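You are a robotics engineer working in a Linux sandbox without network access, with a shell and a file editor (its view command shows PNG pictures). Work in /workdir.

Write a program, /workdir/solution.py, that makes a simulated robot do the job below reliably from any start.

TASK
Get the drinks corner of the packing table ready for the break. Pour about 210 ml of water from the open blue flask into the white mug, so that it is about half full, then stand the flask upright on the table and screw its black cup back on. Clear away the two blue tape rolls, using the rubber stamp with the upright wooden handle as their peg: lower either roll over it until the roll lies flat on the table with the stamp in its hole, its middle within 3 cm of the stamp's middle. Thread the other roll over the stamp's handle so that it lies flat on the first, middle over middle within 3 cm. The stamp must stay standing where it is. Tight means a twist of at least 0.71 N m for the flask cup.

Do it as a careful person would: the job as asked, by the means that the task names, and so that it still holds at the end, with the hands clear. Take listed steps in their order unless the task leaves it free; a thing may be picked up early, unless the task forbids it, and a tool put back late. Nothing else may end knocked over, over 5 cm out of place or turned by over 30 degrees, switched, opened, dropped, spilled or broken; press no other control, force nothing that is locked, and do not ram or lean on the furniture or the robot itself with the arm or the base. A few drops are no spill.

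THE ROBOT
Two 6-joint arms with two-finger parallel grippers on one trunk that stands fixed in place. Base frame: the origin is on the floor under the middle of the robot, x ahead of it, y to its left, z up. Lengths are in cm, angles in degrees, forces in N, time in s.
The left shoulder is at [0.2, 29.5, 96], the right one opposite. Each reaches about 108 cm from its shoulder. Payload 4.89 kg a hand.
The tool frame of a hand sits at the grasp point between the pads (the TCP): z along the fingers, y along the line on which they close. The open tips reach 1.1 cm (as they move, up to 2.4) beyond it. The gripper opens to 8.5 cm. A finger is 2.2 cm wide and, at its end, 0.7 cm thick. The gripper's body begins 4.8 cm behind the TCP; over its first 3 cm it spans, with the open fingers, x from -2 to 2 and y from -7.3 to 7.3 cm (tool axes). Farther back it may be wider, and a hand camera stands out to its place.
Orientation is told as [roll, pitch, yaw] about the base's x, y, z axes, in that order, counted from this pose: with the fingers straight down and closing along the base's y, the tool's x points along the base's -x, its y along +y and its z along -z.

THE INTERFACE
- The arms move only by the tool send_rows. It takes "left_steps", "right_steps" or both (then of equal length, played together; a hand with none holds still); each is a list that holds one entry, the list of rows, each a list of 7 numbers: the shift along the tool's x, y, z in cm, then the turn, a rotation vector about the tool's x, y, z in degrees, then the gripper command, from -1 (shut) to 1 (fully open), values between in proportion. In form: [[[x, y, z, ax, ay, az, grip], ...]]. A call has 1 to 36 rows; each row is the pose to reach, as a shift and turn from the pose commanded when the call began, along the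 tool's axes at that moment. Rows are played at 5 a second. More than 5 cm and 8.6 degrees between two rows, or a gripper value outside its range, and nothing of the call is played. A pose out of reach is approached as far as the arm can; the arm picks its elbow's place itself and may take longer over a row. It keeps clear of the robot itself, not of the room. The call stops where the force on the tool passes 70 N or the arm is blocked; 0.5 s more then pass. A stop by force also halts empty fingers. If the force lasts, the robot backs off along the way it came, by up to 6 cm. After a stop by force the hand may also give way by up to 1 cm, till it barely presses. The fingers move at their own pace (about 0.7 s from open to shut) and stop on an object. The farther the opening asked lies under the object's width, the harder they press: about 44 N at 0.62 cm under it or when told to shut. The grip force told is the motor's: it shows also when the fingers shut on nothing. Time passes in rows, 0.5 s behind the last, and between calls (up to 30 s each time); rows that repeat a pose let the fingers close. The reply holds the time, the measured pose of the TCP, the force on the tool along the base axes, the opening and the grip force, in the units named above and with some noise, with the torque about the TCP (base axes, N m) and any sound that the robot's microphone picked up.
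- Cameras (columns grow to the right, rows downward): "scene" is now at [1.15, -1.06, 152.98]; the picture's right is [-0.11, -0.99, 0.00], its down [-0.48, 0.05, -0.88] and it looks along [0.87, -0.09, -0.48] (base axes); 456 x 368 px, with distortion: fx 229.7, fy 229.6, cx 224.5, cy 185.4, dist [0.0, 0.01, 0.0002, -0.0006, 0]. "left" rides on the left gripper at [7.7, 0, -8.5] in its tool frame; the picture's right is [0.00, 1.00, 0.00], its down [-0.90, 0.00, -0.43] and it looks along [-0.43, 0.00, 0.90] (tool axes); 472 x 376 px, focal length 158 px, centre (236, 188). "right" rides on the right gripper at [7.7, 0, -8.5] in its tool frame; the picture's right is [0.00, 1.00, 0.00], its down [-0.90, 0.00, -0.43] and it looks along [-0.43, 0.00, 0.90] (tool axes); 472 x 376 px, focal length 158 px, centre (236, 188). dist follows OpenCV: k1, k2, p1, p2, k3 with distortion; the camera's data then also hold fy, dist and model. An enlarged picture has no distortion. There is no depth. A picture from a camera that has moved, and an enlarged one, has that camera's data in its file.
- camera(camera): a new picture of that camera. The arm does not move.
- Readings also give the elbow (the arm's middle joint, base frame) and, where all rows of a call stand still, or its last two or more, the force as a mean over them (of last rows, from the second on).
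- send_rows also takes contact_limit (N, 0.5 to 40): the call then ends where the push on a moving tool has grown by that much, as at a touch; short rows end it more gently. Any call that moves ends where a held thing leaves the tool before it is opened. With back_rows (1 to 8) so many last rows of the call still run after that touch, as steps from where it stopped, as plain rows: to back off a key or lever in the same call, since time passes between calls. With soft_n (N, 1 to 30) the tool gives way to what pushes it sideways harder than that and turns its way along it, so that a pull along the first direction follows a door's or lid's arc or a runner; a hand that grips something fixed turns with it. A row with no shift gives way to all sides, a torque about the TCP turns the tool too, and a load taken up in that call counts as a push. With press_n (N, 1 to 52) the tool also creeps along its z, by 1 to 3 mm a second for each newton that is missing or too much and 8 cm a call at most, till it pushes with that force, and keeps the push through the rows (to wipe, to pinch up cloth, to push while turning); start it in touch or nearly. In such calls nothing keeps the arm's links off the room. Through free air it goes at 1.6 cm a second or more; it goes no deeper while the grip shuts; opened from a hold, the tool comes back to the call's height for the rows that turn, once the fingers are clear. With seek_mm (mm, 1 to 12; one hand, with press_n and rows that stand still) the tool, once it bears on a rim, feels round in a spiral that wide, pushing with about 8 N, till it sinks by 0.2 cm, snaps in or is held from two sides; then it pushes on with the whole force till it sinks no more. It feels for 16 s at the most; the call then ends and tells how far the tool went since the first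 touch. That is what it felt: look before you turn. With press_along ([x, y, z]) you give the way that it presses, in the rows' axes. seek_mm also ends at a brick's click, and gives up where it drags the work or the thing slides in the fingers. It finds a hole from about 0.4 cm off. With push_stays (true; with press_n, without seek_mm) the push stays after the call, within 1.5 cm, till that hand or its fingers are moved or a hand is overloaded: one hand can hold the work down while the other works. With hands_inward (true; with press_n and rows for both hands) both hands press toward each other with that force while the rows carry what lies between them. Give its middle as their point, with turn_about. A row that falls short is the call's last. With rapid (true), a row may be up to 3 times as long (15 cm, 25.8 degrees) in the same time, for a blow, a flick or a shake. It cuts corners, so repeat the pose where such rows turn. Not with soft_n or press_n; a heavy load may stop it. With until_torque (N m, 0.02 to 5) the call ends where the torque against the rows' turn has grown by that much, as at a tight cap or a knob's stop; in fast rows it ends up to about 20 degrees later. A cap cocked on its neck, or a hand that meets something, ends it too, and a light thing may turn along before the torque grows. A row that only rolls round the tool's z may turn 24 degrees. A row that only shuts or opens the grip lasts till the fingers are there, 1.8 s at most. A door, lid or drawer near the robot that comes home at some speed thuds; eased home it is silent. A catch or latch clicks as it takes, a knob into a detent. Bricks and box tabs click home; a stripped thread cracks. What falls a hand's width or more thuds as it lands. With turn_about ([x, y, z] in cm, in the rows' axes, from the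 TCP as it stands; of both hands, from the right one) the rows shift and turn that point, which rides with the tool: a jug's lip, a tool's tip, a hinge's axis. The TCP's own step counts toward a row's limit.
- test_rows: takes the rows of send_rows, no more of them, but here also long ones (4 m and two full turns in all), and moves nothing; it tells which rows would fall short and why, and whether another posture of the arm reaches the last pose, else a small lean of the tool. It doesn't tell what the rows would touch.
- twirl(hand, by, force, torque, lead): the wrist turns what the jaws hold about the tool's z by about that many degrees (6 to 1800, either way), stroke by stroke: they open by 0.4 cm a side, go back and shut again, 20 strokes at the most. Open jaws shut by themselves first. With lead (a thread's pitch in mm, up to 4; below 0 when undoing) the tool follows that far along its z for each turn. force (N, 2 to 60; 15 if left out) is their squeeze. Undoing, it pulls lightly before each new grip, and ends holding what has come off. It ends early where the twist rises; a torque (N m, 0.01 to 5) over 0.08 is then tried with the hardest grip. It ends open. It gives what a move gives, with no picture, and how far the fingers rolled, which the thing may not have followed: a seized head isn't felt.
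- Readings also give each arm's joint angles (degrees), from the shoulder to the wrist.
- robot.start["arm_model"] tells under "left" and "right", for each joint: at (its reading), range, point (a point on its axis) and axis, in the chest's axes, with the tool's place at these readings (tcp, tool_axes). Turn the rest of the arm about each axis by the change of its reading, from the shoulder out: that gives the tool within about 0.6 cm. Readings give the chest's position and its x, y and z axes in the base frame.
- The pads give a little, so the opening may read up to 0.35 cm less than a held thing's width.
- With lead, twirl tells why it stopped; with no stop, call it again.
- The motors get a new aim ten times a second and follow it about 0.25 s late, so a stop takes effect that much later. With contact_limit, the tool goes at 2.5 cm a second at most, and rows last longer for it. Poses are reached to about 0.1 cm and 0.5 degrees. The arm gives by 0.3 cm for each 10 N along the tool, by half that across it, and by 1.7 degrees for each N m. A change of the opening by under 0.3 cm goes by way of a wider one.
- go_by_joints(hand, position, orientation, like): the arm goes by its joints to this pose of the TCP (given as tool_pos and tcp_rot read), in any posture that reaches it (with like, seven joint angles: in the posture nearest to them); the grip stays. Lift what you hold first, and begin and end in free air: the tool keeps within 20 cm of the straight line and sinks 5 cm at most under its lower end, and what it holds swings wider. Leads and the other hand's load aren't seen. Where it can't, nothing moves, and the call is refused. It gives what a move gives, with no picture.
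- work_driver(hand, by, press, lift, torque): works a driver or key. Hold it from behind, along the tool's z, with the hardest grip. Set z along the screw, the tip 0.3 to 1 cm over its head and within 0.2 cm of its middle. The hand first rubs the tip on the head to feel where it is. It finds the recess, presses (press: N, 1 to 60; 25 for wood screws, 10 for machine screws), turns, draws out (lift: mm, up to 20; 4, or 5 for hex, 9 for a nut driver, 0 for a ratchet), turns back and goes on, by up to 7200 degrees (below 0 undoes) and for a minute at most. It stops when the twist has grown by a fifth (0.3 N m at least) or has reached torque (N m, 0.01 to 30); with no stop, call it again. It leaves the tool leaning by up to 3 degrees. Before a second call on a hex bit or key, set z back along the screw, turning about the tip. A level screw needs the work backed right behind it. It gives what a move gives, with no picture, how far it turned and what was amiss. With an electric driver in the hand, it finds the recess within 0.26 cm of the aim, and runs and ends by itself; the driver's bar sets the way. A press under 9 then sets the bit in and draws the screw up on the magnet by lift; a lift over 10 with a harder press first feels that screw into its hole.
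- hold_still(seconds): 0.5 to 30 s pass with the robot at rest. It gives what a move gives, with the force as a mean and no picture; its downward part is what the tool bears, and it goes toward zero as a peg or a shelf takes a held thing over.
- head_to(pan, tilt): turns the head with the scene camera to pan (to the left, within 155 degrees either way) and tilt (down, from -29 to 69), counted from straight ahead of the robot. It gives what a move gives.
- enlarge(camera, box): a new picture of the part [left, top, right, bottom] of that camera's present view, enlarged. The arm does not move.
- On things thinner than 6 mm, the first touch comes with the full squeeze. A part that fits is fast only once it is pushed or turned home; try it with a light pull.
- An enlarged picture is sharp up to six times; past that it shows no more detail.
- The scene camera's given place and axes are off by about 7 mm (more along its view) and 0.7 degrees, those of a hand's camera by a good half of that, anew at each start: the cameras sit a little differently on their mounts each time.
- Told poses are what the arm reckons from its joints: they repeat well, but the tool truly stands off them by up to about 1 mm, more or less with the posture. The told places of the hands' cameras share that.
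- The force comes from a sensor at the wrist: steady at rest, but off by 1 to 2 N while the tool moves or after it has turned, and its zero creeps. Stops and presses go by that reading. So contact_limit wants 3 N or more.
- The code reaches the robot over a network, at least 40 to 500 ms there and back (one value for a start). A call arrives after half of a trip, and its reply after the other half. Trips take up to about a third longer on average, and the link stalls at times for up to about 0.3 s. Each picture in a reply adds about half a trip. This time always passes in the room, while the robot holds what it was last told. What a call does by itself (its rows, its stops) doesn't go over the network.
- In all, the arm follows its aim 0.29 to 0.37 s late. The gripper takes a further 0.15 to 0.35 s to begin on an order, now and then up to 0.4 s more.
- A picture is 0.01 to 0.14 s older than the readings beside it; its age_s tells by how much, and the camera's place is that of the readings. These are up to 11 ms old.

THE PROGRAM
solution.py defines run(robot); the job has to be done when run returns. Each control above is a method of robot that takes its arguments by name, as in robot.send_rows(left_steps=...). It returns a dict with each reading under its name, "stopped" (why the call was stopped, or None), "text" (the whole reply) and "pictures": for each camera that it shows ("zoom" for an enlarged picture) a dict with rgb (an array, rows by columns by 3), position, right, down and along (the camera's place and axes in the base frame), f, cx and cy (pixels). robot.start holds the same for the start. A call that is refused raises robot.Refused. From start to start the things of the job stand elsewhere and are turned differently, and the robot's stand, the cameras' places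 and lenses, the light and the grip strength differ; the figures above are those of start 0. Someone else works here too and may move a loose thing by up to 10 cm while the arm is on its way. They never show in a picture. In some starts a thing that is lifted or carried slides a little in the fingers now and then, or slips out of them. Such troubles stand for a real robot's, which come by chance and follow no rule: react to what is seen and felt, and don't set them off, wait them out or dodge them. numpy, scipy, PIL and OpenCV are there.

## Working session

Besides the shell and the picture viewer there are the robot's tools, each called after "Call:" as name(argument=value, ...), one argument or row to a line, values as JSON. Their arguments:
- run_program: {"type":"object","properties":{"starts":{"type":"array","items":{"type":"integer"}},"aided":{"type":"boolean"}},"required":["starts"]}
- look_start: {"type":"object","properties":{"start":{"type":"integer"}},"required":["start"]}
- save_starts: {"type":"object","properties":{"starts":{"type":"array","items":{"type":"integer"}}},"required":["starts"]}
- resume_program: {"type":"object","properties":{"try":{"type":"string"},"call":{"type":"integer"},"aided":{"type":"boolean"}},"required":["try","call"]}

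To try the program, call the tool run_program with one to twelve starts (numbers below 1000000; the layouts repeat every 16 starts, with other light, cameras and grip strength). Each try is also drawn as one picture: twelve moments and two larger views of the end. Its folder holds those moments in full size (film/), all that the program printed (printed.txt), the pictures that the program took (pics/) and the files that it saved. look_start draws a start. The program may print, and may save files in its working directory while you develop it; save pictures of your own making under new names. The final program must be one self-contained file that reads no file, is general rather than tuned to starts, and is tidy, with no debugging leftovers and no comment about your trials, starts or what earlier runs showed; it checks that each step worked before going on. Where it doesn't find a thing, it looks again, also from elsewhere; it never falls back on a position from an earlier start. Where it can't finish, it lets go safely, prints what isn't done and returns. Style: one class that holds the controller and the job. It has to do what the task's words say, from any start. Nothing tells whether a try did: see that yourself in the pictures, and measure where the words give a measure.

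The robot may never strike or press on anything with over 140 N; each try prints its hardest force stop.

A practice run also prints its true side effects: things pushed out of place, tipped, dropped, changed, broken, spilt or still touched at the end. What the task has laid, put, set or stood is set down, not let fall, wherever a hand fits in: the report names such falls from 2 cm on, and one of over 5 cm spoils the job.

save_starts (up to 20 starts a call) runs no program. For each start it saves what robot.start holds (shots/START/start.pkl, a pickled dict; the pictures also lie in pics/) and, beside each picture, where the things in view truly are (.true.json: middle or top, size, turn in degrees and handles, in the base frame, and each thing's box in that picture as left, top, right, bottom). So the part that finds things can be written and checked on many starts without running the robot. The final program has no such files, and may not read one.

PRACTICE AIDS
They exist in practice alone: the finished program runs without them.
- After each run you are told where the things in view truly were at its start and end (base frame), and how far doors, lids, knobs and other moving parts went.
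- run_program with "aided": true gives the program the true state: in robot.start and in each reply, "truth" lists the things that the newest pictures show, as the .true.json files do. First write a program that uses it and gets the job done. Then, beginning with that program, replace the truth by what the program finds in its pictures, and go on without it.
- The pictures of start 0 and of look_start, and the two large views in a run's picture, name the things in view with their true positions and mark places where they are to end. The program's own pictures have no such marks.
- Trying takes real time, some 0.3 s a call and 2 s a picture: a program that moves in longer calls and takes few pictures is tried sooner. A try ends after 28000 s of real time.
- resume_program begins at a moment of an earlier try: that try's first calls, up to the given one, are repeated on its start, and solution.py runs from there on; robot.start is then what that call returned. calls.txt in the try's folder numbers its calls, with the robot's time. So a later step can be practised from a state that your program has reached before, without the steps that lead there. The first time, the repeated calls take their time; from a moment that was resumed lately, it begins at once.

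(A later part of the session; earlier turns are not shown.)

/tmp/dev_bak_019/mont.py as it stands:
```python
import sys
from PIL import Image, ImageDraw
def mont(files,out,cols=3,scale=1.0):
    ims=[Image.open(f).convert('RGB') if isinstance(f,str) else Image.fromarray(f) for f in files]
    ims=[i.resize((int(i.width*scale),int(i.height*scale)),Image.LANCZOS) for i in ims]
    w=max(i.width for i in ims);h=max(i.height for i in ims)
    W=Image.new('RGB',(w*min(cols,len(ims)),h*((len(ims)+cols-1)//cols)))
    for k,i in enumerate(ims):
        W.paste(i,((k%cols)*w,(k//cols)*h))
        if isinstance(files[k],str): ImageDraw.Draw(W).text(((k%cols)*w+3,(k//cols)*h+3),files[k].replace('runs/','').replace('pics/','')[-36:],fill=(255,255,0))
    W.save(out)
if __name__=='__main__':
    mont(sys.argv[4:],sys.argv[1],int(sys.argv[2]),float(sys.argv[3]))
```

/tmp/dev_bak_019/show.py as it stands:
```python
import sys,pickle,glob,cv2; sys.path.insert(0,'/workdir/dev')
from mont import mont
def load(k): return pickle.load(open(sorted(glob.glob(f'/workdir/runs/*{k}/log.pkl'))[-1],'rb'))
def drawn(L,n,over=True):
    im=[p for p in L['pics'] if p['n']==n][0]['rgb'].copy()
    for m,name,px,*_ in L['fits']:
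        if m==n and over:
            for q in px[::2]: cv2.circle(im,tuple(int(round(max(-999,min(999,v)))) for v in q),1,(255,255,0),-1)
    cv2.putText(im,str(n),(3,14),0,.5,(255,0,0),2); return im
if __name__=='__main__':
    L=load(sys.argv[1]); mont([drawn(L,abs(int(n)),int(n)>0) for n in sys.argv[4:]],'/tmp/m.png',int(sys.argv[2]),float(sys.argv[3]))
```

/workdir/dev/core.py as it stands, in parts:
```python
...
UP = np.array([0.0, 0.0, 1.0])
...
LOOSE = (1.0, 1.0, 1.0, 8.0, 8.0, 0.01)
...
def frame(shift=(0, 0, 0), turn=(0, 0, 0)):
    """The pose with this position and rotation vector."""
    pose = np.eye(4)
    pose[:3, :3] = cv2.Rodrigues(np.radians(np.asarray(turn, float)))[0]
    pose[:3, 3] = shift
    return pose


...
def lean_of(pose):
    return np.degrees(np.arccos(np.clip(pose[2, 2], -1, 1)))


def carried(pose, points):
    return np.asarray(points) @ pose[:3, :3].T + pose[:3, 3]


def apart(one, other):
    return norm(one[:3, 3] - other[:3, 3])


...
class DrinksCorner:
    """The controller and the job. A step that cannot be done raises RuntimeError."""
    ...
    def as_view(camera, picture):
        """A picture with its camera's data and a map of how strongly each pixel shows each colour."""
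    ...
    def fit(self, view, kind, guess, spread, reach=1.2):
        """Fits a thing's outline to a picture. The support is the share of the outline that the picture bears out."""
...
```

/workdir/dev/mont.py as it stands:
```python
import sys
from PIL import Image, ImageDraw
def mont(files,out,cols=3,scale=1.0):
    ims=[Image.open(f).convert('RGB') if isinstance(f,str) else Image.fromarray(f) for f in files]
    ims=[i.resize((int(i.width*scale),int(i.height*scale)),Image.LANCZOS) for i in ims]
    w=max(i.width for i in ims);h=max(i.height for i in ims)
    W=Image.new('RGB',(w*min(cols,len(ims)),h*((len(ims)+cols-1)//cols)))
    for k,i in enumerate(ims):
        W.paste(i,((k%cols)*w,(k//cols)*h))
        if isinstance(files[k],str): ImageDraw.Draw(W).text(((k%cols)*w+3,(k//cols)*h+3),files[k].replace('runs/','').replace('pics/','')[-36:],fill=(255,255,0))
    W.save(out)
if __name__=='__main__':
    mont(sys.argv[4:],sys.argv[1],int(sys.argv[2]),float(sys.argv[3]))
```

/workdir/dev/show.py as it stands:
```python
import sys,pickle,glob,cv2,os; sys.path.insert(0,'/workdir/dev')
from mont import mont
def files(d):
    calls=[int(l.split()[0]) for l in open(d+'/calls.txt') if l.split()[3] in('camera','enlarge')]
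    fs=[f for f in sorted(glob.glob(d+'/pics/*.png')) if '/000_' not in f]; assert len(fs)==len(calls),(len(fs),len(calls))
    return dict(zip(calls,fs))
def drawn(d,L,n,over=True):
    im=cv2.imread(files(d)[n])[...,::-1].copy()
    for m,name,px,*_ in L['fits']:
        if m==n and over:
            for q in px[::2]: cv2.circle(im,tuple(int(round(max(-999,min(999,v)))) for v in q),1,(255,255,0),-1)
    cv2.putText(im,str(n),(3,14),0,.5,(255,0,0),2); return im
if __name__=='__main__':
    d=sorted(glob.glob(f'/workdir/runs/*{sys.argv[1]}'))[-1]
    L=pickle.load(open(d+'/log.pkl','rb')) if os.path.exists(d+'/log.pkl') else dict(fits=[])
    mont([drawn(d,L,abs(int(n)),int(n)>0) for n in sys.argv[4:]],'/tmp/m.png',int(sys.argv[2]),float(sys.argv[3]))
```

```bash
cd /workdir; sed -n 830,1232p dev/core.py
```

```text
                room, plan.pick = self.top_grip(turner, self.things["cup"][:3, 3], 9, ignore=["cup"])
                plan.room = min(plan.room, room)
            if plan.room > 0:
                room, plan.hold = self.flask_grip(holder, foot, (FLASK_GRIP, FLASK_GRIP + 3), ["flask", "cup"],
                                                  others=self.body(turner, [plan.turn], OPEN)[1][0])
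                plan.room = min(plan.room, room)
            if plan.room >= LEAST_ROOM:
                plans.append(plan)
        return max(plans, key=lambda plan: min(plan.room, 3.0), default=None)

    def flask_spot(self, hand):
        """A place for the held flask where it can be closed and is out of the rolls' way."""
        load = self.held.pop(hand)
        waiting = [name for name in ROLLS if {name, "stamp"} <= set(self.things) and name not in self.settled]
        self.things.pop("flask", None)
        sweeps = [[(plan.room, self.body(plan.hand, [plan.grip, plan.lay])[1])
                   for plan in self.roll_plans(name, 1)] for name in waiting]
        ys = [pose[1, 3] for pose in self.things.values()] + [self.right_end + 12]
        spots = []
        for x, y in product(self.front + np.arange(7, 32, 3.5), np.arange(min(ys), max(ys), 3.5)):
            spot = frame((x, y, self.table))
            ball = np.array([[x, y, self.table, SIZE["flask"][0]]])
            free = min(self.gap_to_things(ball)[0], self.gap_to_room(ball)[0])
            aside = min([max(min(3 * room, self.gap_to_thing(balls, "flask", spot).min()) for room, balls in plans)
                         for plans in sweeps if plans] + [10.0])
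            from_edges = min(x - self.front, 12) + min(y - self.right_end, 20)
            if free > 2.5:
                spots.append((min(aside, 10) + 0.6 * min(free, 9) + 0.2 * from_edges, spot))
        options = []
        for merit, spot in sorted(spots, key=lambda entry: -entry[0]):
            self.things["flask"] = spot
            room, grip = self.flask_grip(hand, spot[:3, 3])
            if room > 0.5 and "cup" in self.things:
                closing = self.closing_plan()
                room = min(room, closing.room) if closing else 0.0
            if room > 0.5:
                options.append((merit + 3 * min(room, 3), spot @ frame(turn=UP * bearing(grip[:, 2]))))
            if len(options) == 12:
                break
        self.held[hand] = load
        return max(options, key=lambda option: option[0])[1] if options else self.spare_spot(hand)

    def spare_spot(self, hand):
        """A free place for the held thing, at or near the one that it came from."""
        load = self.held[hand]
        shifts = np.array(list(product(range(-9, 10, 3), range(-9, 10, 3), [0])))
        shifts = shifts[(shifts[:, 0] >= 0) | (shifts[:, 0] + load.origin[0, 3] > self.front + 8)]
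        room = self.clearance(hand, [self.holding_at(hand, frame(shift) @ load.origin) for shift in shifts])
        return frame(shifts[np.argmax(np.minimum(room, LEAST_ROOM) - 0.05 * norm(shifts, axis=1))]) @ load.origin

    def pouring_pose(self, way, tilt):
        """The right tool's pose with the flask tilted toward the mug; from 60 degrees on, its lip is over the mug."""
        angle = np.radians(tilt)
        foot_drop = FLASK_HEIGHT * np.cos(angle) + (SIZE["flask"][0] - LIP_RADIUS) * np.sin(angle)
        height = max(SIZE["mug"][1] + 3.0, foot_drop + np.interp(tilt, (0, 30, 60), (10, 9, 4.5)))
        lip = np.array([-np.interp(tilt, (0, 60), (13, 1.6)), 0, height])
        spin = way.side * (90 - way.spin * np.sin(np.radians(min(1.25 * tilt, 90))))
        flask = (frame(self.things["mug"][:3, 3], UP * way.azimuth) @ frame(lip, (0, tilt, 0))
                 @ frame((-LIP_RADIUS, 0, -FLASK_HEIGHT), UP * spin))
        return flask @ inv(self.held["right"].pose)

    def pouring_way(self):
        """The direction of pouring that leaves most room round the arm and lets the head see into the mug."""
        mug, eye = self.things["mug"][:3, 3], self.eye(self.picture("scene"))[:3, 3]
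        wall = np.array([mug + MUG_BORE * heading(bearing(mug - eye) + angle) + 4.5 * UP for angle in (-50, 0, 50)])
        ways = []
        for side, spin, azimuth in product((-1, 1), (12, 22, 32, 45), range(-170, -10, 8)):
            way = SimpleNamespace(side=side, spin=spin, azimuth=side * azimuth, tilt=0.0)
            poses = [self.pouring_pose(way, tilt) for tilt in (0, 25, 45, 60, 70, 78, 94, 87)]
            room = self.clearance("right", poses, ignore=["mug"]).min()
            if room > 0.6:
                sight = self.gap_to_balls(self.sight_lines(eye, wall), self.body("right", poses[-1:])[1][0]).min()
                ways.append((min(room, 6.0) + 1.5 * min(sight, 2.0) - 0.04 * spin - 0.005 * abs(azimuth + 90), way))
        if not ways:
            raise RuntimeError("there is no room to pour")
        return max(ways, key=lambda entry: entry[0])[1]


    # ---------------------------------------------------------------- handling the things

    def check_place(self, name, *cameras):
        """Refines a thing's place with the first camera that sees it; it must not have been moved."""
        known, wides, found = self.things[name], [], None
        for camera in cameras:
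            if not found:
                wides.append(self.picture(camera))
                found = self.confirm(name, wides[-1], known, least=0.4)
        for wide in wides:
            found = found or self.discover(name, wide)
        if not found:
            self.unseen.add(name)
            raise RuntimeError(f"the {kind_of(name)} is not to be seen in its place")
        self.note(name, self.upright(found.pose))
        if apart(found.pose, known) > MOVED:
            raise RuntimeError(f"the {kind_of(name)} is no longer where it was")

    def reach_for(self, hand, name, stages, opening):
        """Takes the open hand through the stages to a thing, with a look before each move, and grips it."""
        planned = self.things[name][:3, 3]
        self.opening[hand] = opening
        self.travel(hand, stages[0])
        for stage in stages[1:]:
            self.check_place(name, hand, "scene")
            self.way_out[hand] = stages[0][:3, 3] - stage[:3, 3]
            if self.move(hand, frame(self.things[name][:3, 3] - planned) @ stage, contact_limit=6):
                raise RuntimeError(f"the hand touched something on its way to the {kind_of(name)}")
        if abs(self.set_grip(hand, 0) - GRIP_WIDTH[kind_of(name)]) > 0.6:
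            self.set_grip(hand, opening)
            raise RuntimeError(f"the fingers missed the {kind_of(name)}")

    def take(self, hand, name, stages, opening):
        """Grips a thing, lifts it and makes sure that it has come along."""
        pose = inv(stages[-1]) @ frame(self.things[name][:3, 3], UP * bearing(-stages[-1][:, 0]))
        self.reach_for(hand, name, stages, opening)
        self.held[hand] = SimpleNamespace(name=name, pose=pose, origin=self.tool(hand) @ pose, opening=opening,
                                          sure=True)
        self.move(hand, frame(LIFT * UP) @ self.tool(hand), step=1.2)
        try:
            self.check_load(hand)
        except RuntimeError:
            self.let_go(hand)
            raise

    def has_lost_load(self, hand):
        return self.state[hand + "_opening"] < GRIP_WIDTH[kind_of(self.held[hand].name)] - 0.9

    def check_load(self, hand, tolerance=0.3):
        """Looks how the held thing sits in the fingers; True if it has slid by more than the tolerance."""
        load = self.held[hand]
        kind, wide = kind_of(load.name), self.picture(hand)
        expected = self.tool(hand) @ load.pose
        view = kind != "flask" and self.close_up(wide, carried(expected, UP * SIZE[kind][1] / 2), 6.5) or wide
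        fits = [self.fit(view, kind, expected, leeway_of(kind), reach) for reach in (0.6, 1.2, 2.4)]
        found = max(fits, key=lambda found: found.support)
        foot_shown = kind != "flask" or (found.points[:, 2] < 1.31).sum() > 3
        if self.has_lost_load(hand) or found.support < 0.35 or not foot_shown:
            load.sure = False
            raise RuntimeError(f"the {kind} has slipped")
        ends = [0 * UP, SIZE[kind][1] * UP]
        slid = norm(carried(found.pose, ends) - carried(expected, ends), axis=1).max() > tolerance
        if slid:
            load.pose = inv(self.tool(hand)) @ found.pose
        return slid

    def holding_at(self, hand, pose, rise=0.0):
        """The tool pose that brings the held thing this high above a pose."""
        return frame(rise * UP) @ pose @ inv(self.held[hand].pose)

    def lower_onto(self, hand, seat):
        """Lowers the held thing toward its seat until it is twice felt to bear; returns how high above that is."""
        touched = all(self.move(hand, self.holding_at(hand, seat, -1.5), step=0.25, contact_limit=4) for _ in range(2))
        if not touched or self.has_lost_load(hand):
            raise RuntimeError(f"the {kind_of(self.held[hand].name)} found nothing to bear on")
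        return (self.tool(hand) @ self.held[hand].pose)[2, 3] - seat[2, 3]

    def release(self, hand, opening):
        """Opens the fingers and takes the hand clear of what it held."""
        load, tool = self.held.pop(hand), self.tool(hand)
        self.things[load.name] = self.upright(tool @ load.pose)
        self.unseen.add(load.name)
        self.way_out[hand] = -10 * heading(bearing(tool[:, 2])) if load.name == "flask" else 11 * UP
        self.set_grip(hand, opening)
        self.withdraw(hand)

    def withdraw(self, hand):
        self.move(hand, frame(self.way_out.pop(hand)) @ self.tool(hand), step=1.5)

    def let_go(self, hand):
        """Lowers what is still in the fingers straight down until it bears, and releases it."""
        load = self.held[hand]
        if not self.has_lost_load(hand):
            self.lower_onto(hand, self.upright(self.tool(hand) @ load.pose))
        self.release(hand, load.opening)

    def set_down(self, hand):
        """Sets the held thing down on a free part of the table."""
        load = self.held[hand]
        self.review()
        spot = self.flask_spot(hand) if load.name == "flask" and self.poured else self.spare_spot(hand)
        rise = 3.0 if load.sure else 7.0
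        self.travel(hand, self.holding_at(hand, spot, rise))
        if load.sure and self.check_load(hand):
            self.move(hand, self.holding_at(hand, spot, rise))
        if self.lower_onto(hand, spot) > rise - 1:
            load.sure = False
            raise RuntimeError(f"the {kind_of(load.name)} touched something above the table")
        self.release(hand, load.opening)
        self.check_place(load.name, hand, "scene")

    def clear_hands(self):
        """Sets down what is held and draws both arms back, the upper one first."""
        for hand in sorted(HANDS, key=lambda hand: -self.tool(hand)[2, 3]):
            if hand in self.held and self.has_lost_load(hand):
                self.let_go(hand)
            elif hand in self.way_out and hand not in self.held:
                self.set_grip(hand, self.opening[hand] or OPEN)
                self.withdraw(hand)
        for hand in sorted(HANDS, key=lambda hand: (hand in self.held, self.tool(hand)[2, 3])):
            if hand in self.held:
                self.set_down(hand)
            self.park(hand)

    def take_flask(self, *hands):
        """Takes the flask with the first of the hands that has room to."""
        for hand in hands:
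            room, grip = self.flask_grip(hand, self.things["flask"][:3, 3])
            if room >= LEAST_ROOM:
                return self.take(hand, "flask", self.side_stages(grip), OPEN)
        raise RuntimeError("there is no room to grip the flask")

    def with_room(self, planner):
        """The planner's plan. If it has none, the flask is first stood in a better place."""
        plan = planner()
        if not plan:
            self.take_flask("right", "left")
            self.clear_hands()
            plan = planner()
        if not plan:
            raise RuntimeError("the arms have too little room")
        return plan

    def check_seated(self, name, hand):
        """Makes sure, with the hand's camera or else the head, that a thing lies level in its seat."""
        seen = self.is_seated(name, hand)
        self.clear_hands()
        if not (seen or self.is_seated(name, "scene")):
            raise RuntimeError(f"the {kind_of(name)} is not seen to sit right")

    # ---------------------------------------------------------------- the water

    def tilt_flask(self, way, goal):
        count = int(abs(goal - way.tilt) / 3.5) + 1
        shares = np.sin(np.linspace(0, np.pi / 2, count + 1)[1:]) ** 2
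        poses = [self.pouring_pose(way, way.tilt + share * (goal - way.tilt)) for share in shares]
        stopped = self.play("right", self.line(self.tool("right"), poses[0])[:-1] + poses)
        way.tilt = lean_of(self.tool("right") @ self.held["right"].pose) if stopped else goal
        if stopped:
            raise RuntimeError(f"the flask could not be tilted ({stopped})")

    def mug_view(self):
        """The head's close look at the mug, which must still stand where the water is aimed."""
        mug = self.things["mug"]
        found = self.fit(self.close_up(self.picture("scene"), carried(mug, 6 * UP), 6), "mug", mug, STANDING, 0.8)
        if found.support < 0.3 or apart(found.pose, mug) > 0.8:
            raise RuntimeError("the mug is no longer where it was")
        return found

    def fill_mug(self, way):
        """Tilts on little by little while the head watches the water rise; the weight lost is a second measure."""
        self.rest(3.0)
        unpoured = self.state["right_mean force"][2] - self.water / ML_PER_NEWTON
        while self.water < WATER_ML - AFTERFLOW_ML:
            if way.tilt > 100:
                raise RuntimeError("the flask has run dry")
            self.tilt_flask(way, way.tilt + (2.0 if way.tilt < 82 else np.clip((WATER_ML - self.water) / 60, 0.15, 1)))
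            self.rest(3.0)
            mug = self.mug_view()
            weighed = ML_PER_NEWTON * (self.state["right_mean force"][2] - unpoured)
            self.water = self.water_in_mug(mug.view, mug.pose) or max(self.water, weighed - 50)
            self.check_load("right", 1.0)

    def pour(self):
        if self.poured:
            return
        self.find("flask", "mug")
        self.take_flask("right")
        way = self.pouring_way()
        self.travel("right", self.pouring_pose(way, 0))
        self.check_load("right")
        self.check_place("mug", "scene")
        try:
            for tilt in (55, 74):
                self.tilt_flask(way, tilt)
                self.check_load("right", 0.6)
                self.mug_view()
            self.fill_mug(way)
            self.poured = True
        finally:
            if not self.has_lost_load("right"):
                self.tilt_flask(way, 0)

    # ---------------------------------------------------------------- the cup

    def close_flask(self):
        """One hand holds the flask while the other puts the cup on and screws it tight."""
        self.find("flask", "cup")
        plan = self.with_room(self.closing_plan)
        turner, holder, foot = plan.turner, plan.holder, self.things["flask"][:3, 3]
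        self.seats["cup"] = frame(foot + CUP_SEAT * UP)
        if "cup" not in self.settled:
            self.take(turner, "cup", self.top_stages(plan.pick), OPEN)
        self.travel(turner, frame(CUP_HOVER * UP) @ plan.turn)
        self.reach_for(holder, "flask", self.side_stages(plan.hold), OPEN)
        self.things["flask"] = self.upright(self.tool(holder))
        correction = frame(self.things["flask"][:3, 3] - foot)
        self.seats["cup"] = correction @ self.seats["cup"]
        if turner in self.held:
            self.seat_cup(turner)
        self.way_out[turner] = CUP_HOVER * UP
        self.set_grip(turner, OPEN)
        if self.move(turner, correction @ plan.turn, contact_limit=6):
            raise RuntimeError("the hand touched something on its way to the cup")
        self.screw_down(turner, holder)
        self.set_grip(turner, OPEN)
        self.withdraw(turner)
        self.check_seated("cup", turner)

    def seat_cup(self, hand):
        """Lowers the cup over the flask's neck, feeling for it if need be."""
        self.check_load(hand)
        seat = self.seats["cup"] @ frame(turn=UP * bearing((self.tool(hand) @ self.held[hand].pose)[:, 0]))
        self.move(hand, self.holding_at(hand, seat, 6.5))
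        if self.lower_onto(hand, seat) > 1.2:
            self.play(hand, [self.tool(hand)] * 4, press_n=8, seek_mm=7)
        if apart(self.tool(hand), self.holding_at(hand, seat)) > 1.5:
            self.move(hand, frame(6 * UP) @ self.tool(hand))
            self.held[hand].sure = False
            raise RuntimeError("the cup caught on the flask's neck")
        del self.held[hand]
        self.settle("cup")

    def screw_down(self, turner, holder):
        """Turns the cup stroke by stroke until it is snug, then tightens it."""
        grip = self.tool(turner)
        for _ in range(7):
            self.set_grip(turner, OPEN)
            self.play(turner, self.line(self.tool(turner), grip @ frame(turn=-54 * UP)))
            untwisted = self.state[holder + "_torque"][2]
            if self.set_grip(turner, 0) < GRIP_WIDTH["cup"] - 0.9:
                self.settled.discard("cup")
                self.unseen.add("cup")
                raise RuntimeError("the cup is not on the flask")
            stroke = [self.tool(turner) @ frame(UP * angle * CUP_LEAD / 360, UP * angle) for angle in range(3, 109, 3)]
            if self.play(turner, stroke, until_torque=0.4) and self.tighten(turner, holder, untwisted):
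                return
        raise RuntimeError("the cup does not come tight")

    def tighten(self, turner, holder, untwisted):
        """Turns on in small steps; True if the twist that the holding hand feels comes safely above tight."""
        twists = [0.0, 0.0]
        while len(twists) < 28 and min(twists[-2:]) < 1.35 * TIGHT_NM and twists[-1] < 1.6 * TIGHT_NM:
            self.play(turner, [self.tool(turner) @ frame(turn=1.4 * UP)] * 3)
            twists.append(untwisted - self.state[holder + "_torque"][2])
        return max(twists) > 1.15 * TIGHT_NM

    # ---------------------------------------------------------------- the rolls

    def stack_roll(self, level):
        """Lays a roll round the stamp, on the table (level 0) or on the first, unless one lies there already."""
        self.find("stamp", *ROLLS)
        if len(self.settled.intersection(ROLLS)) > level:
            return
        plan = self.with_room(partial(self.roll_plan, level))
        name, hand, stamp, hover = plan.name, plan.hand, self.things["stamp"], ROLL_HOVER - ROLL_HEIGHT * level
        self.seats[name] = plan.seat
        self.take(hand, name, self.top_stages(plan.grip), ROLL_OPENING)
        self.travel(hand, self.holding_at(hand, plan.seat, hover))
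        self.check_load(hand, 0)
        self.check_place("stamp", hand, "scene")
        self.seats[name] = seat = frame(self.things["stamp"][:3, 3] - stamp[:3, 3]) @ plan.seat
        self.move(hand, self.holding_at(hand, seat, hover - 2.5))
        self.check_load(hand, 0)
        if self.lower_onto(hand, seat) > 0.8:
            self.move(hand, self.holding_at(hand, seat, hover))
            raise RuntimeError("the roll caught on the stamp")
        self.release(hand, ROLL_RELEASE)
        self.check_seated(name, hand)
        self.settle(name)

    # ---------------------------------------------------------------- the job

    def succeeds(self, what, *actions):
        try:
            for action in actions:
                action()
        except (RuntimeError, self.robot.Refused) as trouble:
            print(f"While trying to {what}: {trouble}.")
            return False
        return True

    def give_up(self):
        """Frees the hands, in the orderly way if that can be done."""
        if not any(self.succeeds("clear the hands", self.rest, self.clear_hands) for _ in range(2)):
            letting_go = [partial(self.let_go, hand) for hand in self.held]
            self.succeeds("let go", *letting_go, self.clear_hands)

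    def do_job(self):
        steps = [("look over the table", self.survey),
                 ("pour the water", self.pour),
                 ("stand the flask on the table", partial(self.find, "flask")),
                 ("screw the cup on", self.close_flask),
                 ("lay the first roll round the stamp", partial(self.stack_roll, 0)),
                 ("lay the second roll on the first", partial(self.stack_roll, 1))]
        for index, (what, step) in enumerate(steps):
            if not any(self.succeeds(what, self.rest, self.clear_hands, step) for _ in range(ATTEMPTS)):
                self.give_up()
                print("Not done: " + "; ".join(what for what, _ in steps[index:]) + ".")
                return
        print(f"Done: about {self.water:.0f} ml in the mug, the flask closed tight and both rolls on the stamp.")


def run(robot):
    DrinksCorner(robot).do_job()
```

```bash
cd /workdir; cat dev/dbg.py; python3 dev/show.py 020_start38 2 1.5 329 332 361
```

```text
import sys,pickle,time,functools,traceback; sys.path.insert(0,'/workdir/dev')
import core
from core import *
np.set_printoptions(precision=2,suppress=True,linewidth=200)
def ps(p): return f"{p[:3,3].round(2)} lean {lean_of(p):.1f}"
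KEY={'flask':'vacuum flask','mug':'enamel mug','roll':'masking tape','stamp':'stamp','cup':'cup'}
class Spy:
    def __init__(s,robot):
        s.r=robot; s.start=robot.start; s.Refused=robot.Refused; s.n=0; s.t=robot.start.get('time',0); s.pics=[]; s.seen={}; s.c=None
    def watch(s,truth):
        for t in truth or []:
            k=[k for k,v in KEY.items() if t['name'].endswith(v)]
            if not k or 'centre' not in t: continue
            c=np.array(t['centre']); old=s.seen.setdefault(k[0],[])
            if old and min(norm(c-o) for o in old)>0.25 and k[0] not in [kind_of(l.name) for l in s.c.held.values()]:
                print(f"   [{s.n}] TRUE {k[0]} now {c} tilt {t.get('tilt')} was {min(old,key=lambda o:norm(c-o))}")
            if not old or min(norm(c-o) for o in old)>0.25: old.append(c)
    def __getattr__(s,k):
        f=getattr(s.r,k)
        def g(**kw):
            r=f(**kw); s.n+=1; s.t=r.get('time',s.t)
            if r.get('pictures'): s.watch(r.get('truth'))
            for c,p in r.get('pictures',{}).items():
                p['n']=s.n; p['cam']=kw.get('camera'); p['truth']=r.get('truth'); s.pics.append({a:b for a,b in p.items() if a!='rgb'})
            if r.get('stopped'): print(f"   [{s.n}] {k} STOP {r['stopped'][:90]}",r.get('left_opening'),r.get('right_opening'))
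            snd={a:b for a,b in r.items() if 'sound' in a.lower() and b}
            if snd: print(f"   [{s.n}] SOUND {snd}")
            return r
        return g
class Dbg(DrinksCorner):
    def __init__(s,robot):
        super().__init__(Spy(robot)); s.robot.c=s; s.fits=[]; s.depth=0; s.snaps={}; s.recent=[]
    def say(s,*a): print(f"[{s.robot.n} {s.robot.t:.0f}s]"+' '*s.depth,*a)
    @staticmethod
    def as_view(camera,picture):
        v=DrinksCorner.as_view(camera,picture); v.n=picture.get('n'); v.truth=picture.get('truth'); return v
    def log(s,name,f,tag='',hand=None):
        if f is None: s.say(tag,name,'NOT SEEN',[round(float(x.support),2) for x in s.recent[-3:]]); return
        pts=s.outline(f.view,kind_of(name),f.pose)[0]; s.fits.append((f.view.n,name,s.project(f.view,carried(f.pose,pts))[0],f.pose,f.support))
        e=''
        T=[t for t in (f.view.truth or []) if t['name'].endswith(KEY[kind_of(name)])]
        if T:
            mid=carried(f.pose,UP*{'flask':12.65,'mug':4,'roll':1.25,'stamp':3.95,'cup':3.3}[kind_of(name)])
            e='err %s'%min([mid-np.array(t['centre']) for t in T],key=norm).round(2)
            if hand:
                t=min(T,key=lambda t:norm(mid-t['centre'])); ld=s.held[hand]; nom=s.tool(hand)@ld.first_pose
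                e+=f" TRUE slid {(np.array(t['centre'])-carried(nom,carried(inv(f.pose),mid))).round(1)} tilt {t['tilt']} vs {lean_of(nom):.0f}"
        if hand:
            rel=inv(s.tool(hand)@s.held[hand].first_pose)@f.pose
            e+=f" open {s.state[hand+'_opening']} rel {rel[:3,3].round(1)} {turn_of(rel).round(1)}"
        s.say(tag,name,f.view.camera,ps(f.pose),f"yaw {bearing(f.pose[:,0]):.0f} sup {f.support:.2f}",e)
    def fit(s,*a,**k):
        f=super().fit(*a,**k); s.recent=s.recent[-40:]+[f]; return f
    def confirm(s,name,wide,guess,*a,**k):
        s.recent=[]; f=super().confirm(name,wide,guess,*a,**k); s.log(name,f,'confirm'); return f
    def check_load(s,hand,*a):
        ld=s.held[hand]; ld.__dict__.setdefault('first_pose',ld.pose); s.recent=[]
        try: return super().check_load(hand,*a)
        finally:
            if s.recent: s.log(ld.name,max(s.recent,key=lambda f:f.support),'in hand',hand)
    def mug_view(s):
        try: return super().mug_view()
        finally: s.log('mug',s.recent[-1],'watch')
    def water_in_mug(s,view,mug):
        w=super().water_in_mug(view,mug); s.say('LEVEL',round(lean_of(s.tool('right')@s.held['right'].pose),1),w and round(w),'before',round(s.water),'Fz',s.state['right_mean force'][2]); return w
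    def lower_onto(s,hand,seat):
        h=super().lower_onto(hand,seat); s.say(s.held[hand].name,'down at',round(h,2),s.state[hand+'_force'],s.tool(hand)[:3,3]); return h
    def play(s,hand,poses,**k):
        r=super().play(hand,poses,**k)
        if 'cup' in s.settled and len(s.way_out)==2 and s.opening[hand]==0: s.say('twist',s.state[hand+'_joint angles'][-1],s.state['left_torque'],s.state['right_torque'],s.state[hand+'_gripper_force'])
        return r
    def roll_plan(s,level):
        p=super().roll_plan(level); s.say('roll plan',p and (p.name,p.hand,round(float(p.room),1))); return p
    def snapshot(s):
        s.snaps[s.robot.n]=pickle.dumps({k:v for k,v in s.__dict__.items() if k not in('robot','fits','snaps','state','depth','recent')}|{'state':{k:v for k,v in s.state.items() if k!='pictures'}})
    def save(s):
        pickle.dump(dict(pics=s.robot.pics,fits=s.fits,snaps=s.snaps,mount=s.mount),open('log.pkl','wb'))
def traced(name):
    f=getattr(Dbg,name)
    @functools.wraps(f)
    def g(s,*a,**k):
        s.snapshot()
        s.say('>',name,*[ps(x) if isinstance(x,np.ndarray) and x.shape==(4,4) else x if isinstance(x,(str,int,float)) else '' for x in a]); s.depth+=1
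        try: return f(s,*a,**k)
        except RuntimeError as e:
            if not hasattr(e,'told'): s.say('!!',name,e); e.told=1
            raise
        finally: s.depth-=1
    setattr(Dbg,name,g)
for n in 'travel find survey calibrate review flask_spot pouring_way close_flask stack_roll take_flask pour fill_mug seat_cup screw_down shift_flask clear_hands set_down take let_go reach_for'.split():
    if hasattr(Dbg,n): traced(n)
def go(robot,body,resume=None):
    keep=sys.stdout; sys.stdout=open('out.txt','w',buffering=1)
    if resume:
        robot.start.setdefault('arm_model',pickle.load(open('/workdir/shots/0/start.pkl','rb'))['arm_model'])
        if 'chest position' not in robot.start: robot.start.update(robot.hold_still(seconds=.5))
    c=Dbg(robot)
    if resume:
        st=c.state; c.__dict__.update(pickle.loads(pickle.load(open(f'/workdir/runs/{resume[0]}/log.pkl','rb'))['snaps'][resume[1]])); c.state=st; c.robot.n=resume[1]
    try: body(c)
    except Exception: traceback.print_exc(file=sys.stdout)
    finally: c.say('END cpu',round(time.process_time())); c.snapshot(); c.save(); sys.stdout=keep
```

View /tmp/m.png

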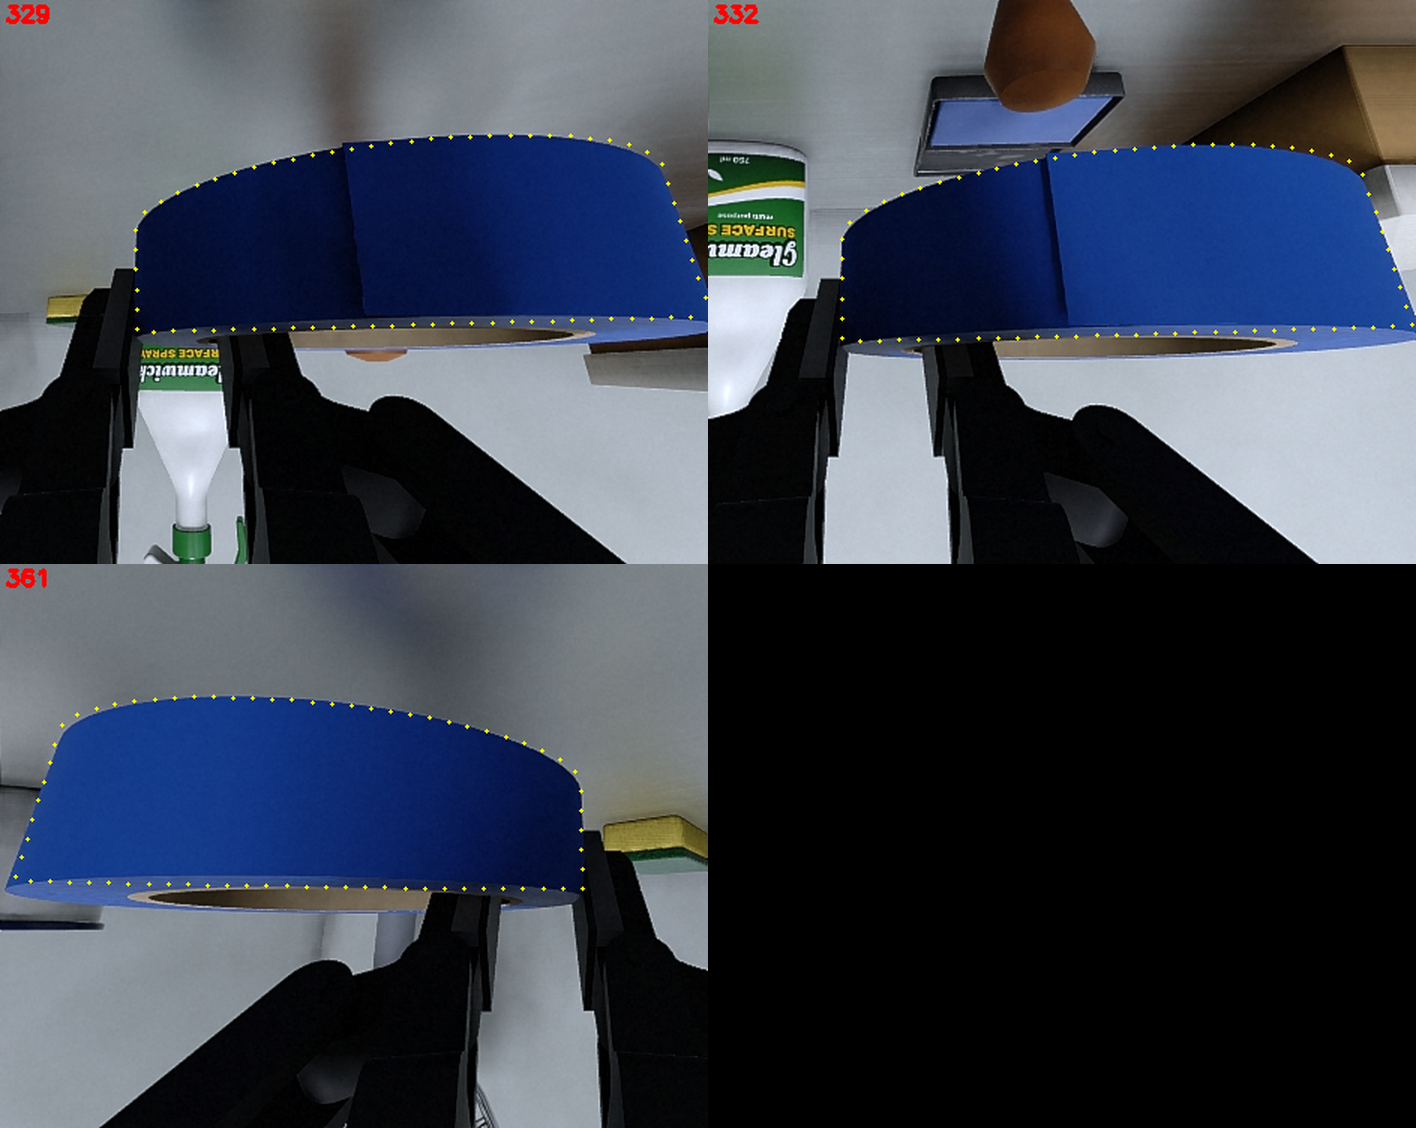

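```bash
cd /workdir; grep -E "in hand roll|down at" runs/020_start38/out.txt; grep -E "in hand roll" runs/020_start40/out.txt;  ls runs | tail -15
```

```text
[193 236s]   flask down at 0.32 [-0.7, 0.0, -3.2] [ 67.38 -28.91 101.39]
[240 304s]   cup down at 0.39 [0.9, -0.3, 1.0] [ 67.53 -28.74 114.9 ]
[329 463s]   in hand roll 2 left [76.12 17.51 94.57] lean 4.7 yaw -20 sup 0.81 err [ 0.02  0.1  -0.49] TRUE slid [-0.1  0.   0.3] tilt 0 vs 0 open 2.03 rel [-0.3  0.  -0.2] [-1.3  4.5 -0. ]
[332 468s]  in hand roll 2 left [ 86.1   17.87 101.81] lean 0.5 yaw 0 sup 0.86 err [-0.    0.06 -0.54] TRUE slid [-0.1  0.   0.3] tilt 5 vs 5 open 2.03 rel [-0.2  0.  -0.2] [-1.2  4.4 -0. ]
[337 471s]  in hand roll 2 left [86.23 17.9  99.31] lean 0.2 yaw 0 sup 0.88 err [ 0.03  0.11 -0.54] TRUE slid [-0.1 -0.1  0.3] tilt 4 vs 5 open 2.03 rel [-0.2  0.  -0.2] [-1.2  4.4 -0. ]
[339 482s]  roll 2 down at 0.12 [-0.3, -0.1, -0.6] [85.38 13.27 93.17]
[361 514s]   in hand roll 1 left [ 83.98 -10.2   94.52] lean 4.8 yaw -34 sup 0.83 err [-0.05  0.13 -0.54] TRUE slid [-0.   0.   0.2] tilt 1 vs 0 open 1.91 rel [-0.3  0.1 -0.3] [0.8 4.9 0. ]
[364 520s]  in hand roll 1 left [ 86.26  18.43 101.72] lean 0.6 yaw -0 sup 0.84 err [-0.02  0.12 -0.53] TRUE slid [-0.1 -0.   0.2] tilt 5 vs 5 open 1.91 rel [-0.2  0.1 -0.3] [ 1.  5. -0.]
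[369 523s]  in hand roll 1 left [86.25 18.39 99.39] lean 0.3 yaw 0 sup 0.84 err [ 0.05  0.1  -0.56] TRUE slid [-0.1  0.   0.3] tilt 5 vs 5 open 1.91 rel [-0.2  0.1 -0.3] [ 0.8  5.1 -0. ]
[370 531s]  roll 1 down at 0.14 [0.4, 0.3, 0.4] [85.28 22.86 95.77]
[299 362s]   in hand roll 2 left [ 88.87 -15.    95.09] lean 0.5 yaw -34 sup 0.94 err [-0.14 -0.11  0.04] TRUE slid [ 0.   0.1 -0.1] tilt 0 vs 0 open 2.04 rel [-0.1 -0.1 -0.1] [0.5 0.2 0. ]
[302 366s]  in hand roll 2 left [ 88.37  -0.09 102.15] lean 0.5 yaw 0 sup 0.92 err [-0.02 -0.2   0.1 ] TRUE slid [-0.   0.1 -0.1] tilt 1 vs 0 open 2.04 rel [-0.  -0.1 -0. ] [0.3 0.  0. ]
[307 368s]  in hand roll 2 left [88.41 -0.1  99.6 ] lean 0.5 yaw 0 sup 0.94 err [-0.09 -0.21  0.05] TRUE slid [-0.   0.1 -0.1] tilt 1 vs 0 open 2.04 rel [-0.1 -0.1 -0.1] [0.4 0.1 0. ]
[331 408s]   in hand roll 1 right [91.25 18.4  95.17] lean 0.2 yaw 35 sup 0.77 err [ 0.05 -0.1   0.12] TRUE slid [ 0.1 -0.1  0. ] tilt 0 vs 0 open 2.04 rel [ 0.  -0.2  0.1] [-0.1 -0.2  0. ]
[334 412s]  in hand roll 1 right [ 88.52   0.09 102.29] lean 0.9 yaw 1 sup 0.76 err [ 0.02 -0.19  0.14] TRUE slid [ 0. -0. -0.] tilt 1 vs 0 open 2.04 rel [ 0.  -0.3  0.1] [-0.7  0.1  0. ]
[339 415s]  in hand roll 1 right [88.46  0.5  99.6 ] lean 0.3 yaw 1 sup 0.77 err [-0.04 -0.2   0.05] TRUE slid [ 0.1 -0.1  0. ] tilt 0 vs 0 open 2.04 rel [ 0.1 -0.3  0.1] [-0.7  0.1  0. ]
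019_start18
019_start20
019_start23
020_start32
020_start33
020_start35
020_start37
020_start38
020_start40
020_start41
020_start42
020_start43
020_start44
020_start45
020_start46
```

```bash
cd /workdir; cat > dev/t6.py <<'EOF'
import sys,pickle,glob,re; sys.path.insert(0,'/workdir/dev')
import core
from core import *
from show import files
np.set_printoptions(precision=2,suppress=True,linewidth=200)
class R: start=pickle.load(open('/workdir/shots/0/start.pkl','rb'))
cases=[]
for d in sorted(glob.glob('/workdir/runs/0[12]*')):
    try: L=pickle.load(open(d+'/log.pkl','rb')); F=files(d)
    except Exception as e: continue
    P={p['n']:p for p in L['pics']}
    for l in open(d+'/out.txt'):
        m=re.match(r'\[(\d+) .*in hand (roll \d) (\w+) .* rel \[(.*)\] \[(.*)\]',l)
        if m:
            n=int(m[1]); f=[x for x in L['fits'] if x[0]==n]
            if not f or not P[n].get('truth'): continue
            rel=frame(list(map(float,m[4].split())),list(map(float,m[5].split())))
            nom=f[-1][3]@inv(rel)
            T=[t for t in P[n]['truth'] if t['name'].endswith('masking tape')]
            if not T: continue
            t=min(T,key=lambda t:norm(carried(nom,UP*1.25)-t['centre']))
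            if norm(carried(nom,UP*1.25)-t['centre'])>2: continue
            cases.append((d[-11:],n,dict(P[n],rgb=cv2.imread(F[n])[...,::-1]),m[3],L['mount'],nom,t))
print(len(cases))
c=DrinksCorner(R)
variants={'now':lambda b:b,'cap.6':lambda b:np.minimum(b,.6),'cap.75':lambda b:np.minimum(b,.75),'tanh':lambda b:.75*np.tanh(b/.6)}
res={k:[] for k in variants}
for d,n,p,cam,mount,nom,t in cases:
    c.mount=mount; v=c.as_view(cam,p); b=v.maps['blue']; row=''
    for k,g in variants.items():
        v.maps['blue']=g(b)
        f=max([c.fit(v,'roll',nom,LOOSE,r) for r in(.6,1.2,2.4)],key=lambda f:f.support)
        e=np.r_[carried(f.pose,UP*1.25)-t['centre'],lean_of(f.pose)-t['tilt'],f.support]; res[k].append(e); row+=f' {k} {e[2:]}'
    if max(abs(res[k][-1][3]) for k in res)>1.8: print(d,n,row)
for k in res: e=np.array(res[k]); print(k,'mean',e.mean(0),'sd',e.std(0),'max',abs(e).max(0))
EOF
python3 dev/t6.py
```

```text
Traceback (most recent call last):
  File "/workdir/dev/t6.py", line 11, in <module>
    P={p['n']:p for p in L['pics']}
                         ~^^^^^^^^
TypeError: list indices must be integers or slices, not str
```

```bash
cd /workdir; sed -i "s/F=files(d)$/F=files(d); L['pics']/" dev/t6.py; python3 dev/t6.py
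```

```text
74
020_start32 292  now [0.05 1.92 0.69] cap.6 [-0.09  0.72  0.66] cap.75 [0.06 2.   0.69] tanh [0.06 2.01 0.66]
020_start38 329  now [-0.48  4.64  0.83] cap.6 [-0.46  4.34  0.82] cap.75 [-0.11  0.42  0.78] tanh [-0.47  4.5   0.89]
020_start38 332  now [-0.54 -4.51  0.86] cap.6 [-0.54 -4.22  0.88] cap.75 [-0.55 -4.09  0.83] tanh [-0.54 -4.31  0.86]
020_start38 337  now [-0.54 -3.84  0.87] cap.6 [-0.54 -3.83  0.88] cap.75 [-0.54 -3.66  0.81] tanh [-0.53 -3.94  0.86]
020_start38 361  now [-0.54  3.78  0.83] cap.6 [-0.12 -0.33  0.84] cap.75 [-0.54  3.77  0.86] tanh [-0.11 -0.31  0.86]
020_start38 364  now [-0.54 -4.38  0.83] cap.6 [-0.54 -4.42  0.84] cap.75 [-0.12 -0.56  0.78] tanh [-0.53 -4.45  0.79]
020_start38 369  now [-0.56 -4.69  0.84] cap.6 [-0.56 -4.68  0.84] cap.75 [-0.14  0.14  0.77] tanh [-0.56 -4.66  0.81]
020_start42 292  now [-0.52  6.71  0.71] cap.6 [0.04 0.39 0.64] cap.75 [0.04 0.4  0.66] tanh [0.05 0.49 0.66]
020_start42 327  now [-0.02 -0.41  0.76] cap.6 [-0.59  5.66  0.78] cap.75 [-0.02 -0.38  0.76] tanh [-0.02 -0.35  0.78]
020_start42 332  now [0.03 0.19 0.76] cap.6 [-0.54  6.9   0.78] cap.75 [0.03 0.15 0.76] tanh [0.03 0.17 0.77]
now mean [-0.07 -0.   -0.04  0.1   0.86] sd [0.1  0.12 0.18 1.51 0.07] max [0.28 0.32 0.56 6.71 0.95]
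cap.6 mean [-0.1   0.   -0.04  0.13  0.86] sd [0.09 0.12 0.19 1.56 0.07] max [0.32 0.26 0.59 6.9  0.94]
cap.75 mean [-0.08  0.   -0.02  0.1   0.86] sd [0.1  0.12 0.14 0.88 0.07] max [0.3  0.34 0.55 4.09 0.94]
tanh mean [-0.09 -0.   -0.02 -0.02  0.88] sd [0.1  0.12 0.16 1.21 0.07] max [0.31 0.33 0.56 4.66 0.95]
```

```bash
cd /workdir; python3 - <<'EOF'
s=open('dev/t6.py').read()
i=s.index('c=DrinksCorner(R)')
s=s[:i]+'''
class C(DrinksCorner):
    mode='now'
    def outline(s,view,kind,pose):
        p,n,so=super().outline(view,kind,pose)
        if s.mode=='drop': k=p[:,2]<2.49; return p[k],n[k],so[k]
        return p,n,so
c=C(R)
variants=['now','drop','small','pen','small+pen']
res={k:[] for k in variants}
for d,n,p,cam,mount,nom,t in cases:
    c.mount=mount; v=c.as_view(cam,p); row=''
    for k in variants:
        c.mode=k
        f=max([c.fit(v,'roll',nom,LOOSE,r) for r in((.2,.6,1.2,2.4) if 'small' in k else (.6,1.2,2.4))],key=lambda f:f.support-('pen' in k)*.2*min(apart(f.pose,nom),.5))
        e=np.r_[carried(f.pose,UP*1.25)-t['centre'],lean_of(f.pose)-t['tilt'],f.support]; res[k].append(e); row+=f' {k} {e[2:]}'
    if max(abs(res[k][-1][3]) for k in res)>1.8: print(d,n,row)
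for k in res: e=np.array(res[k]); print(k,'mean',e.mean(0),'sd',e.std(0),'max',abs(e).max(0))
'''
open('dev/t6.py','w').write(s)
EOF
python3 dev/t6.py
```

```text
74
020_start32 292  now [0.05 1.92 0.69] drop [-0.08  0.5   0.88] small [-0.09  0.62  0.74] pen [0.05 1.92 0.69] small+pen [-0.09  0.62  0.74]
020_start33 353  now [0.02 0.38 0.84] drop [-0.4   4.97  0.8 ] small [0.02 0.37 0.84] pen [0.02 0.38 0.84] small+pen [0.02 0.37 0.84]
020_start38 329  now [-0.48  4.64  0.83] drop [-0.07  0.24  1.  ] small [-0.14  0.31  0.99] pen [-0.48  4.64  0.83] small+pen [-0.14  0.31  0.99]
020_start38 332  now [-0.54 -4.51  0.86] drop [-0.13  0.02  0.99] small [-0.54 -4.51  0.86] pen [-0.54 -4.51  0.86] small+pen [-0.54 -4.51  0.86]
020_start38 337  now [-0.54 -3.84  0.87] drop [-0.12  0.91  1.  ] small [-0.53 -3.79  0.87] pen [-0.54 -3.84  0.87] small+pen [-0.54 -3.84  0.87]
020_start38 361  now [-0.54  3.78  0.83] drop [-0.09 -0.29  1.  ] small [-0.12 -0.37  0.84] pen [-0.54  3.78  0.83] small+pen [-0.12 -0.37  0.84]
020_start38 364  now [-0.54 -4.38  0.83] drop [-0.11 -0.6   1.  ] small [-0.54 -4.38  0.83] pen [-0.54 -4.38  0.83] small+pen [-0.54 -4.38  0.83]
020_start38 369  now [-0.56 -4.69  0.84] drop [-0.12  0.27  1.  ] small [-0.56 -4.69  0.84] pen [-0.56 -4.69  0.84] small+pen [-0.56 -4.69  0.84]
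020_start42 292  now [-0.52  6.71  0.71] drop [-0.04  1.09  0.89] small [-0.52  6.71  0.71] pen [0.05 0.49 0.69] small+pen [0.05 0.49 0.69]
now mean [-0.07 -0.   -0.04  0.1   0.86] sd [0.1  0.12 0.18 1.51 0.07] max [0.28 0.32 0.56 6.71 0.95]
drop mean [-0.1   0.    0.02  0.32  0.97] sd [0.1  0.12 0.12 0.72 0.05] max [0.47 0.27 0.4  4.97 1.  ]
small mean [-0.07  0.   -0.03 -0.03  0.87] sd [0.09 0.12 0.17 1.33 0.07] max [0.28 0.27 0.56 6.71 0.99]
pen mean [-0.07 -0.   -0.03  0.02  0.86] sd [0.1  0.12 0.18 1.3  0.07] max [0.28 0.32 0.56 4.69 0.95]
small+pen mean [-0.07  0.   -0.02 -0.11  0.87] sd [0.09 0.12 0.16 1.07 0.07] max [0.28 0.27 0.56 4.69 0.99]
```

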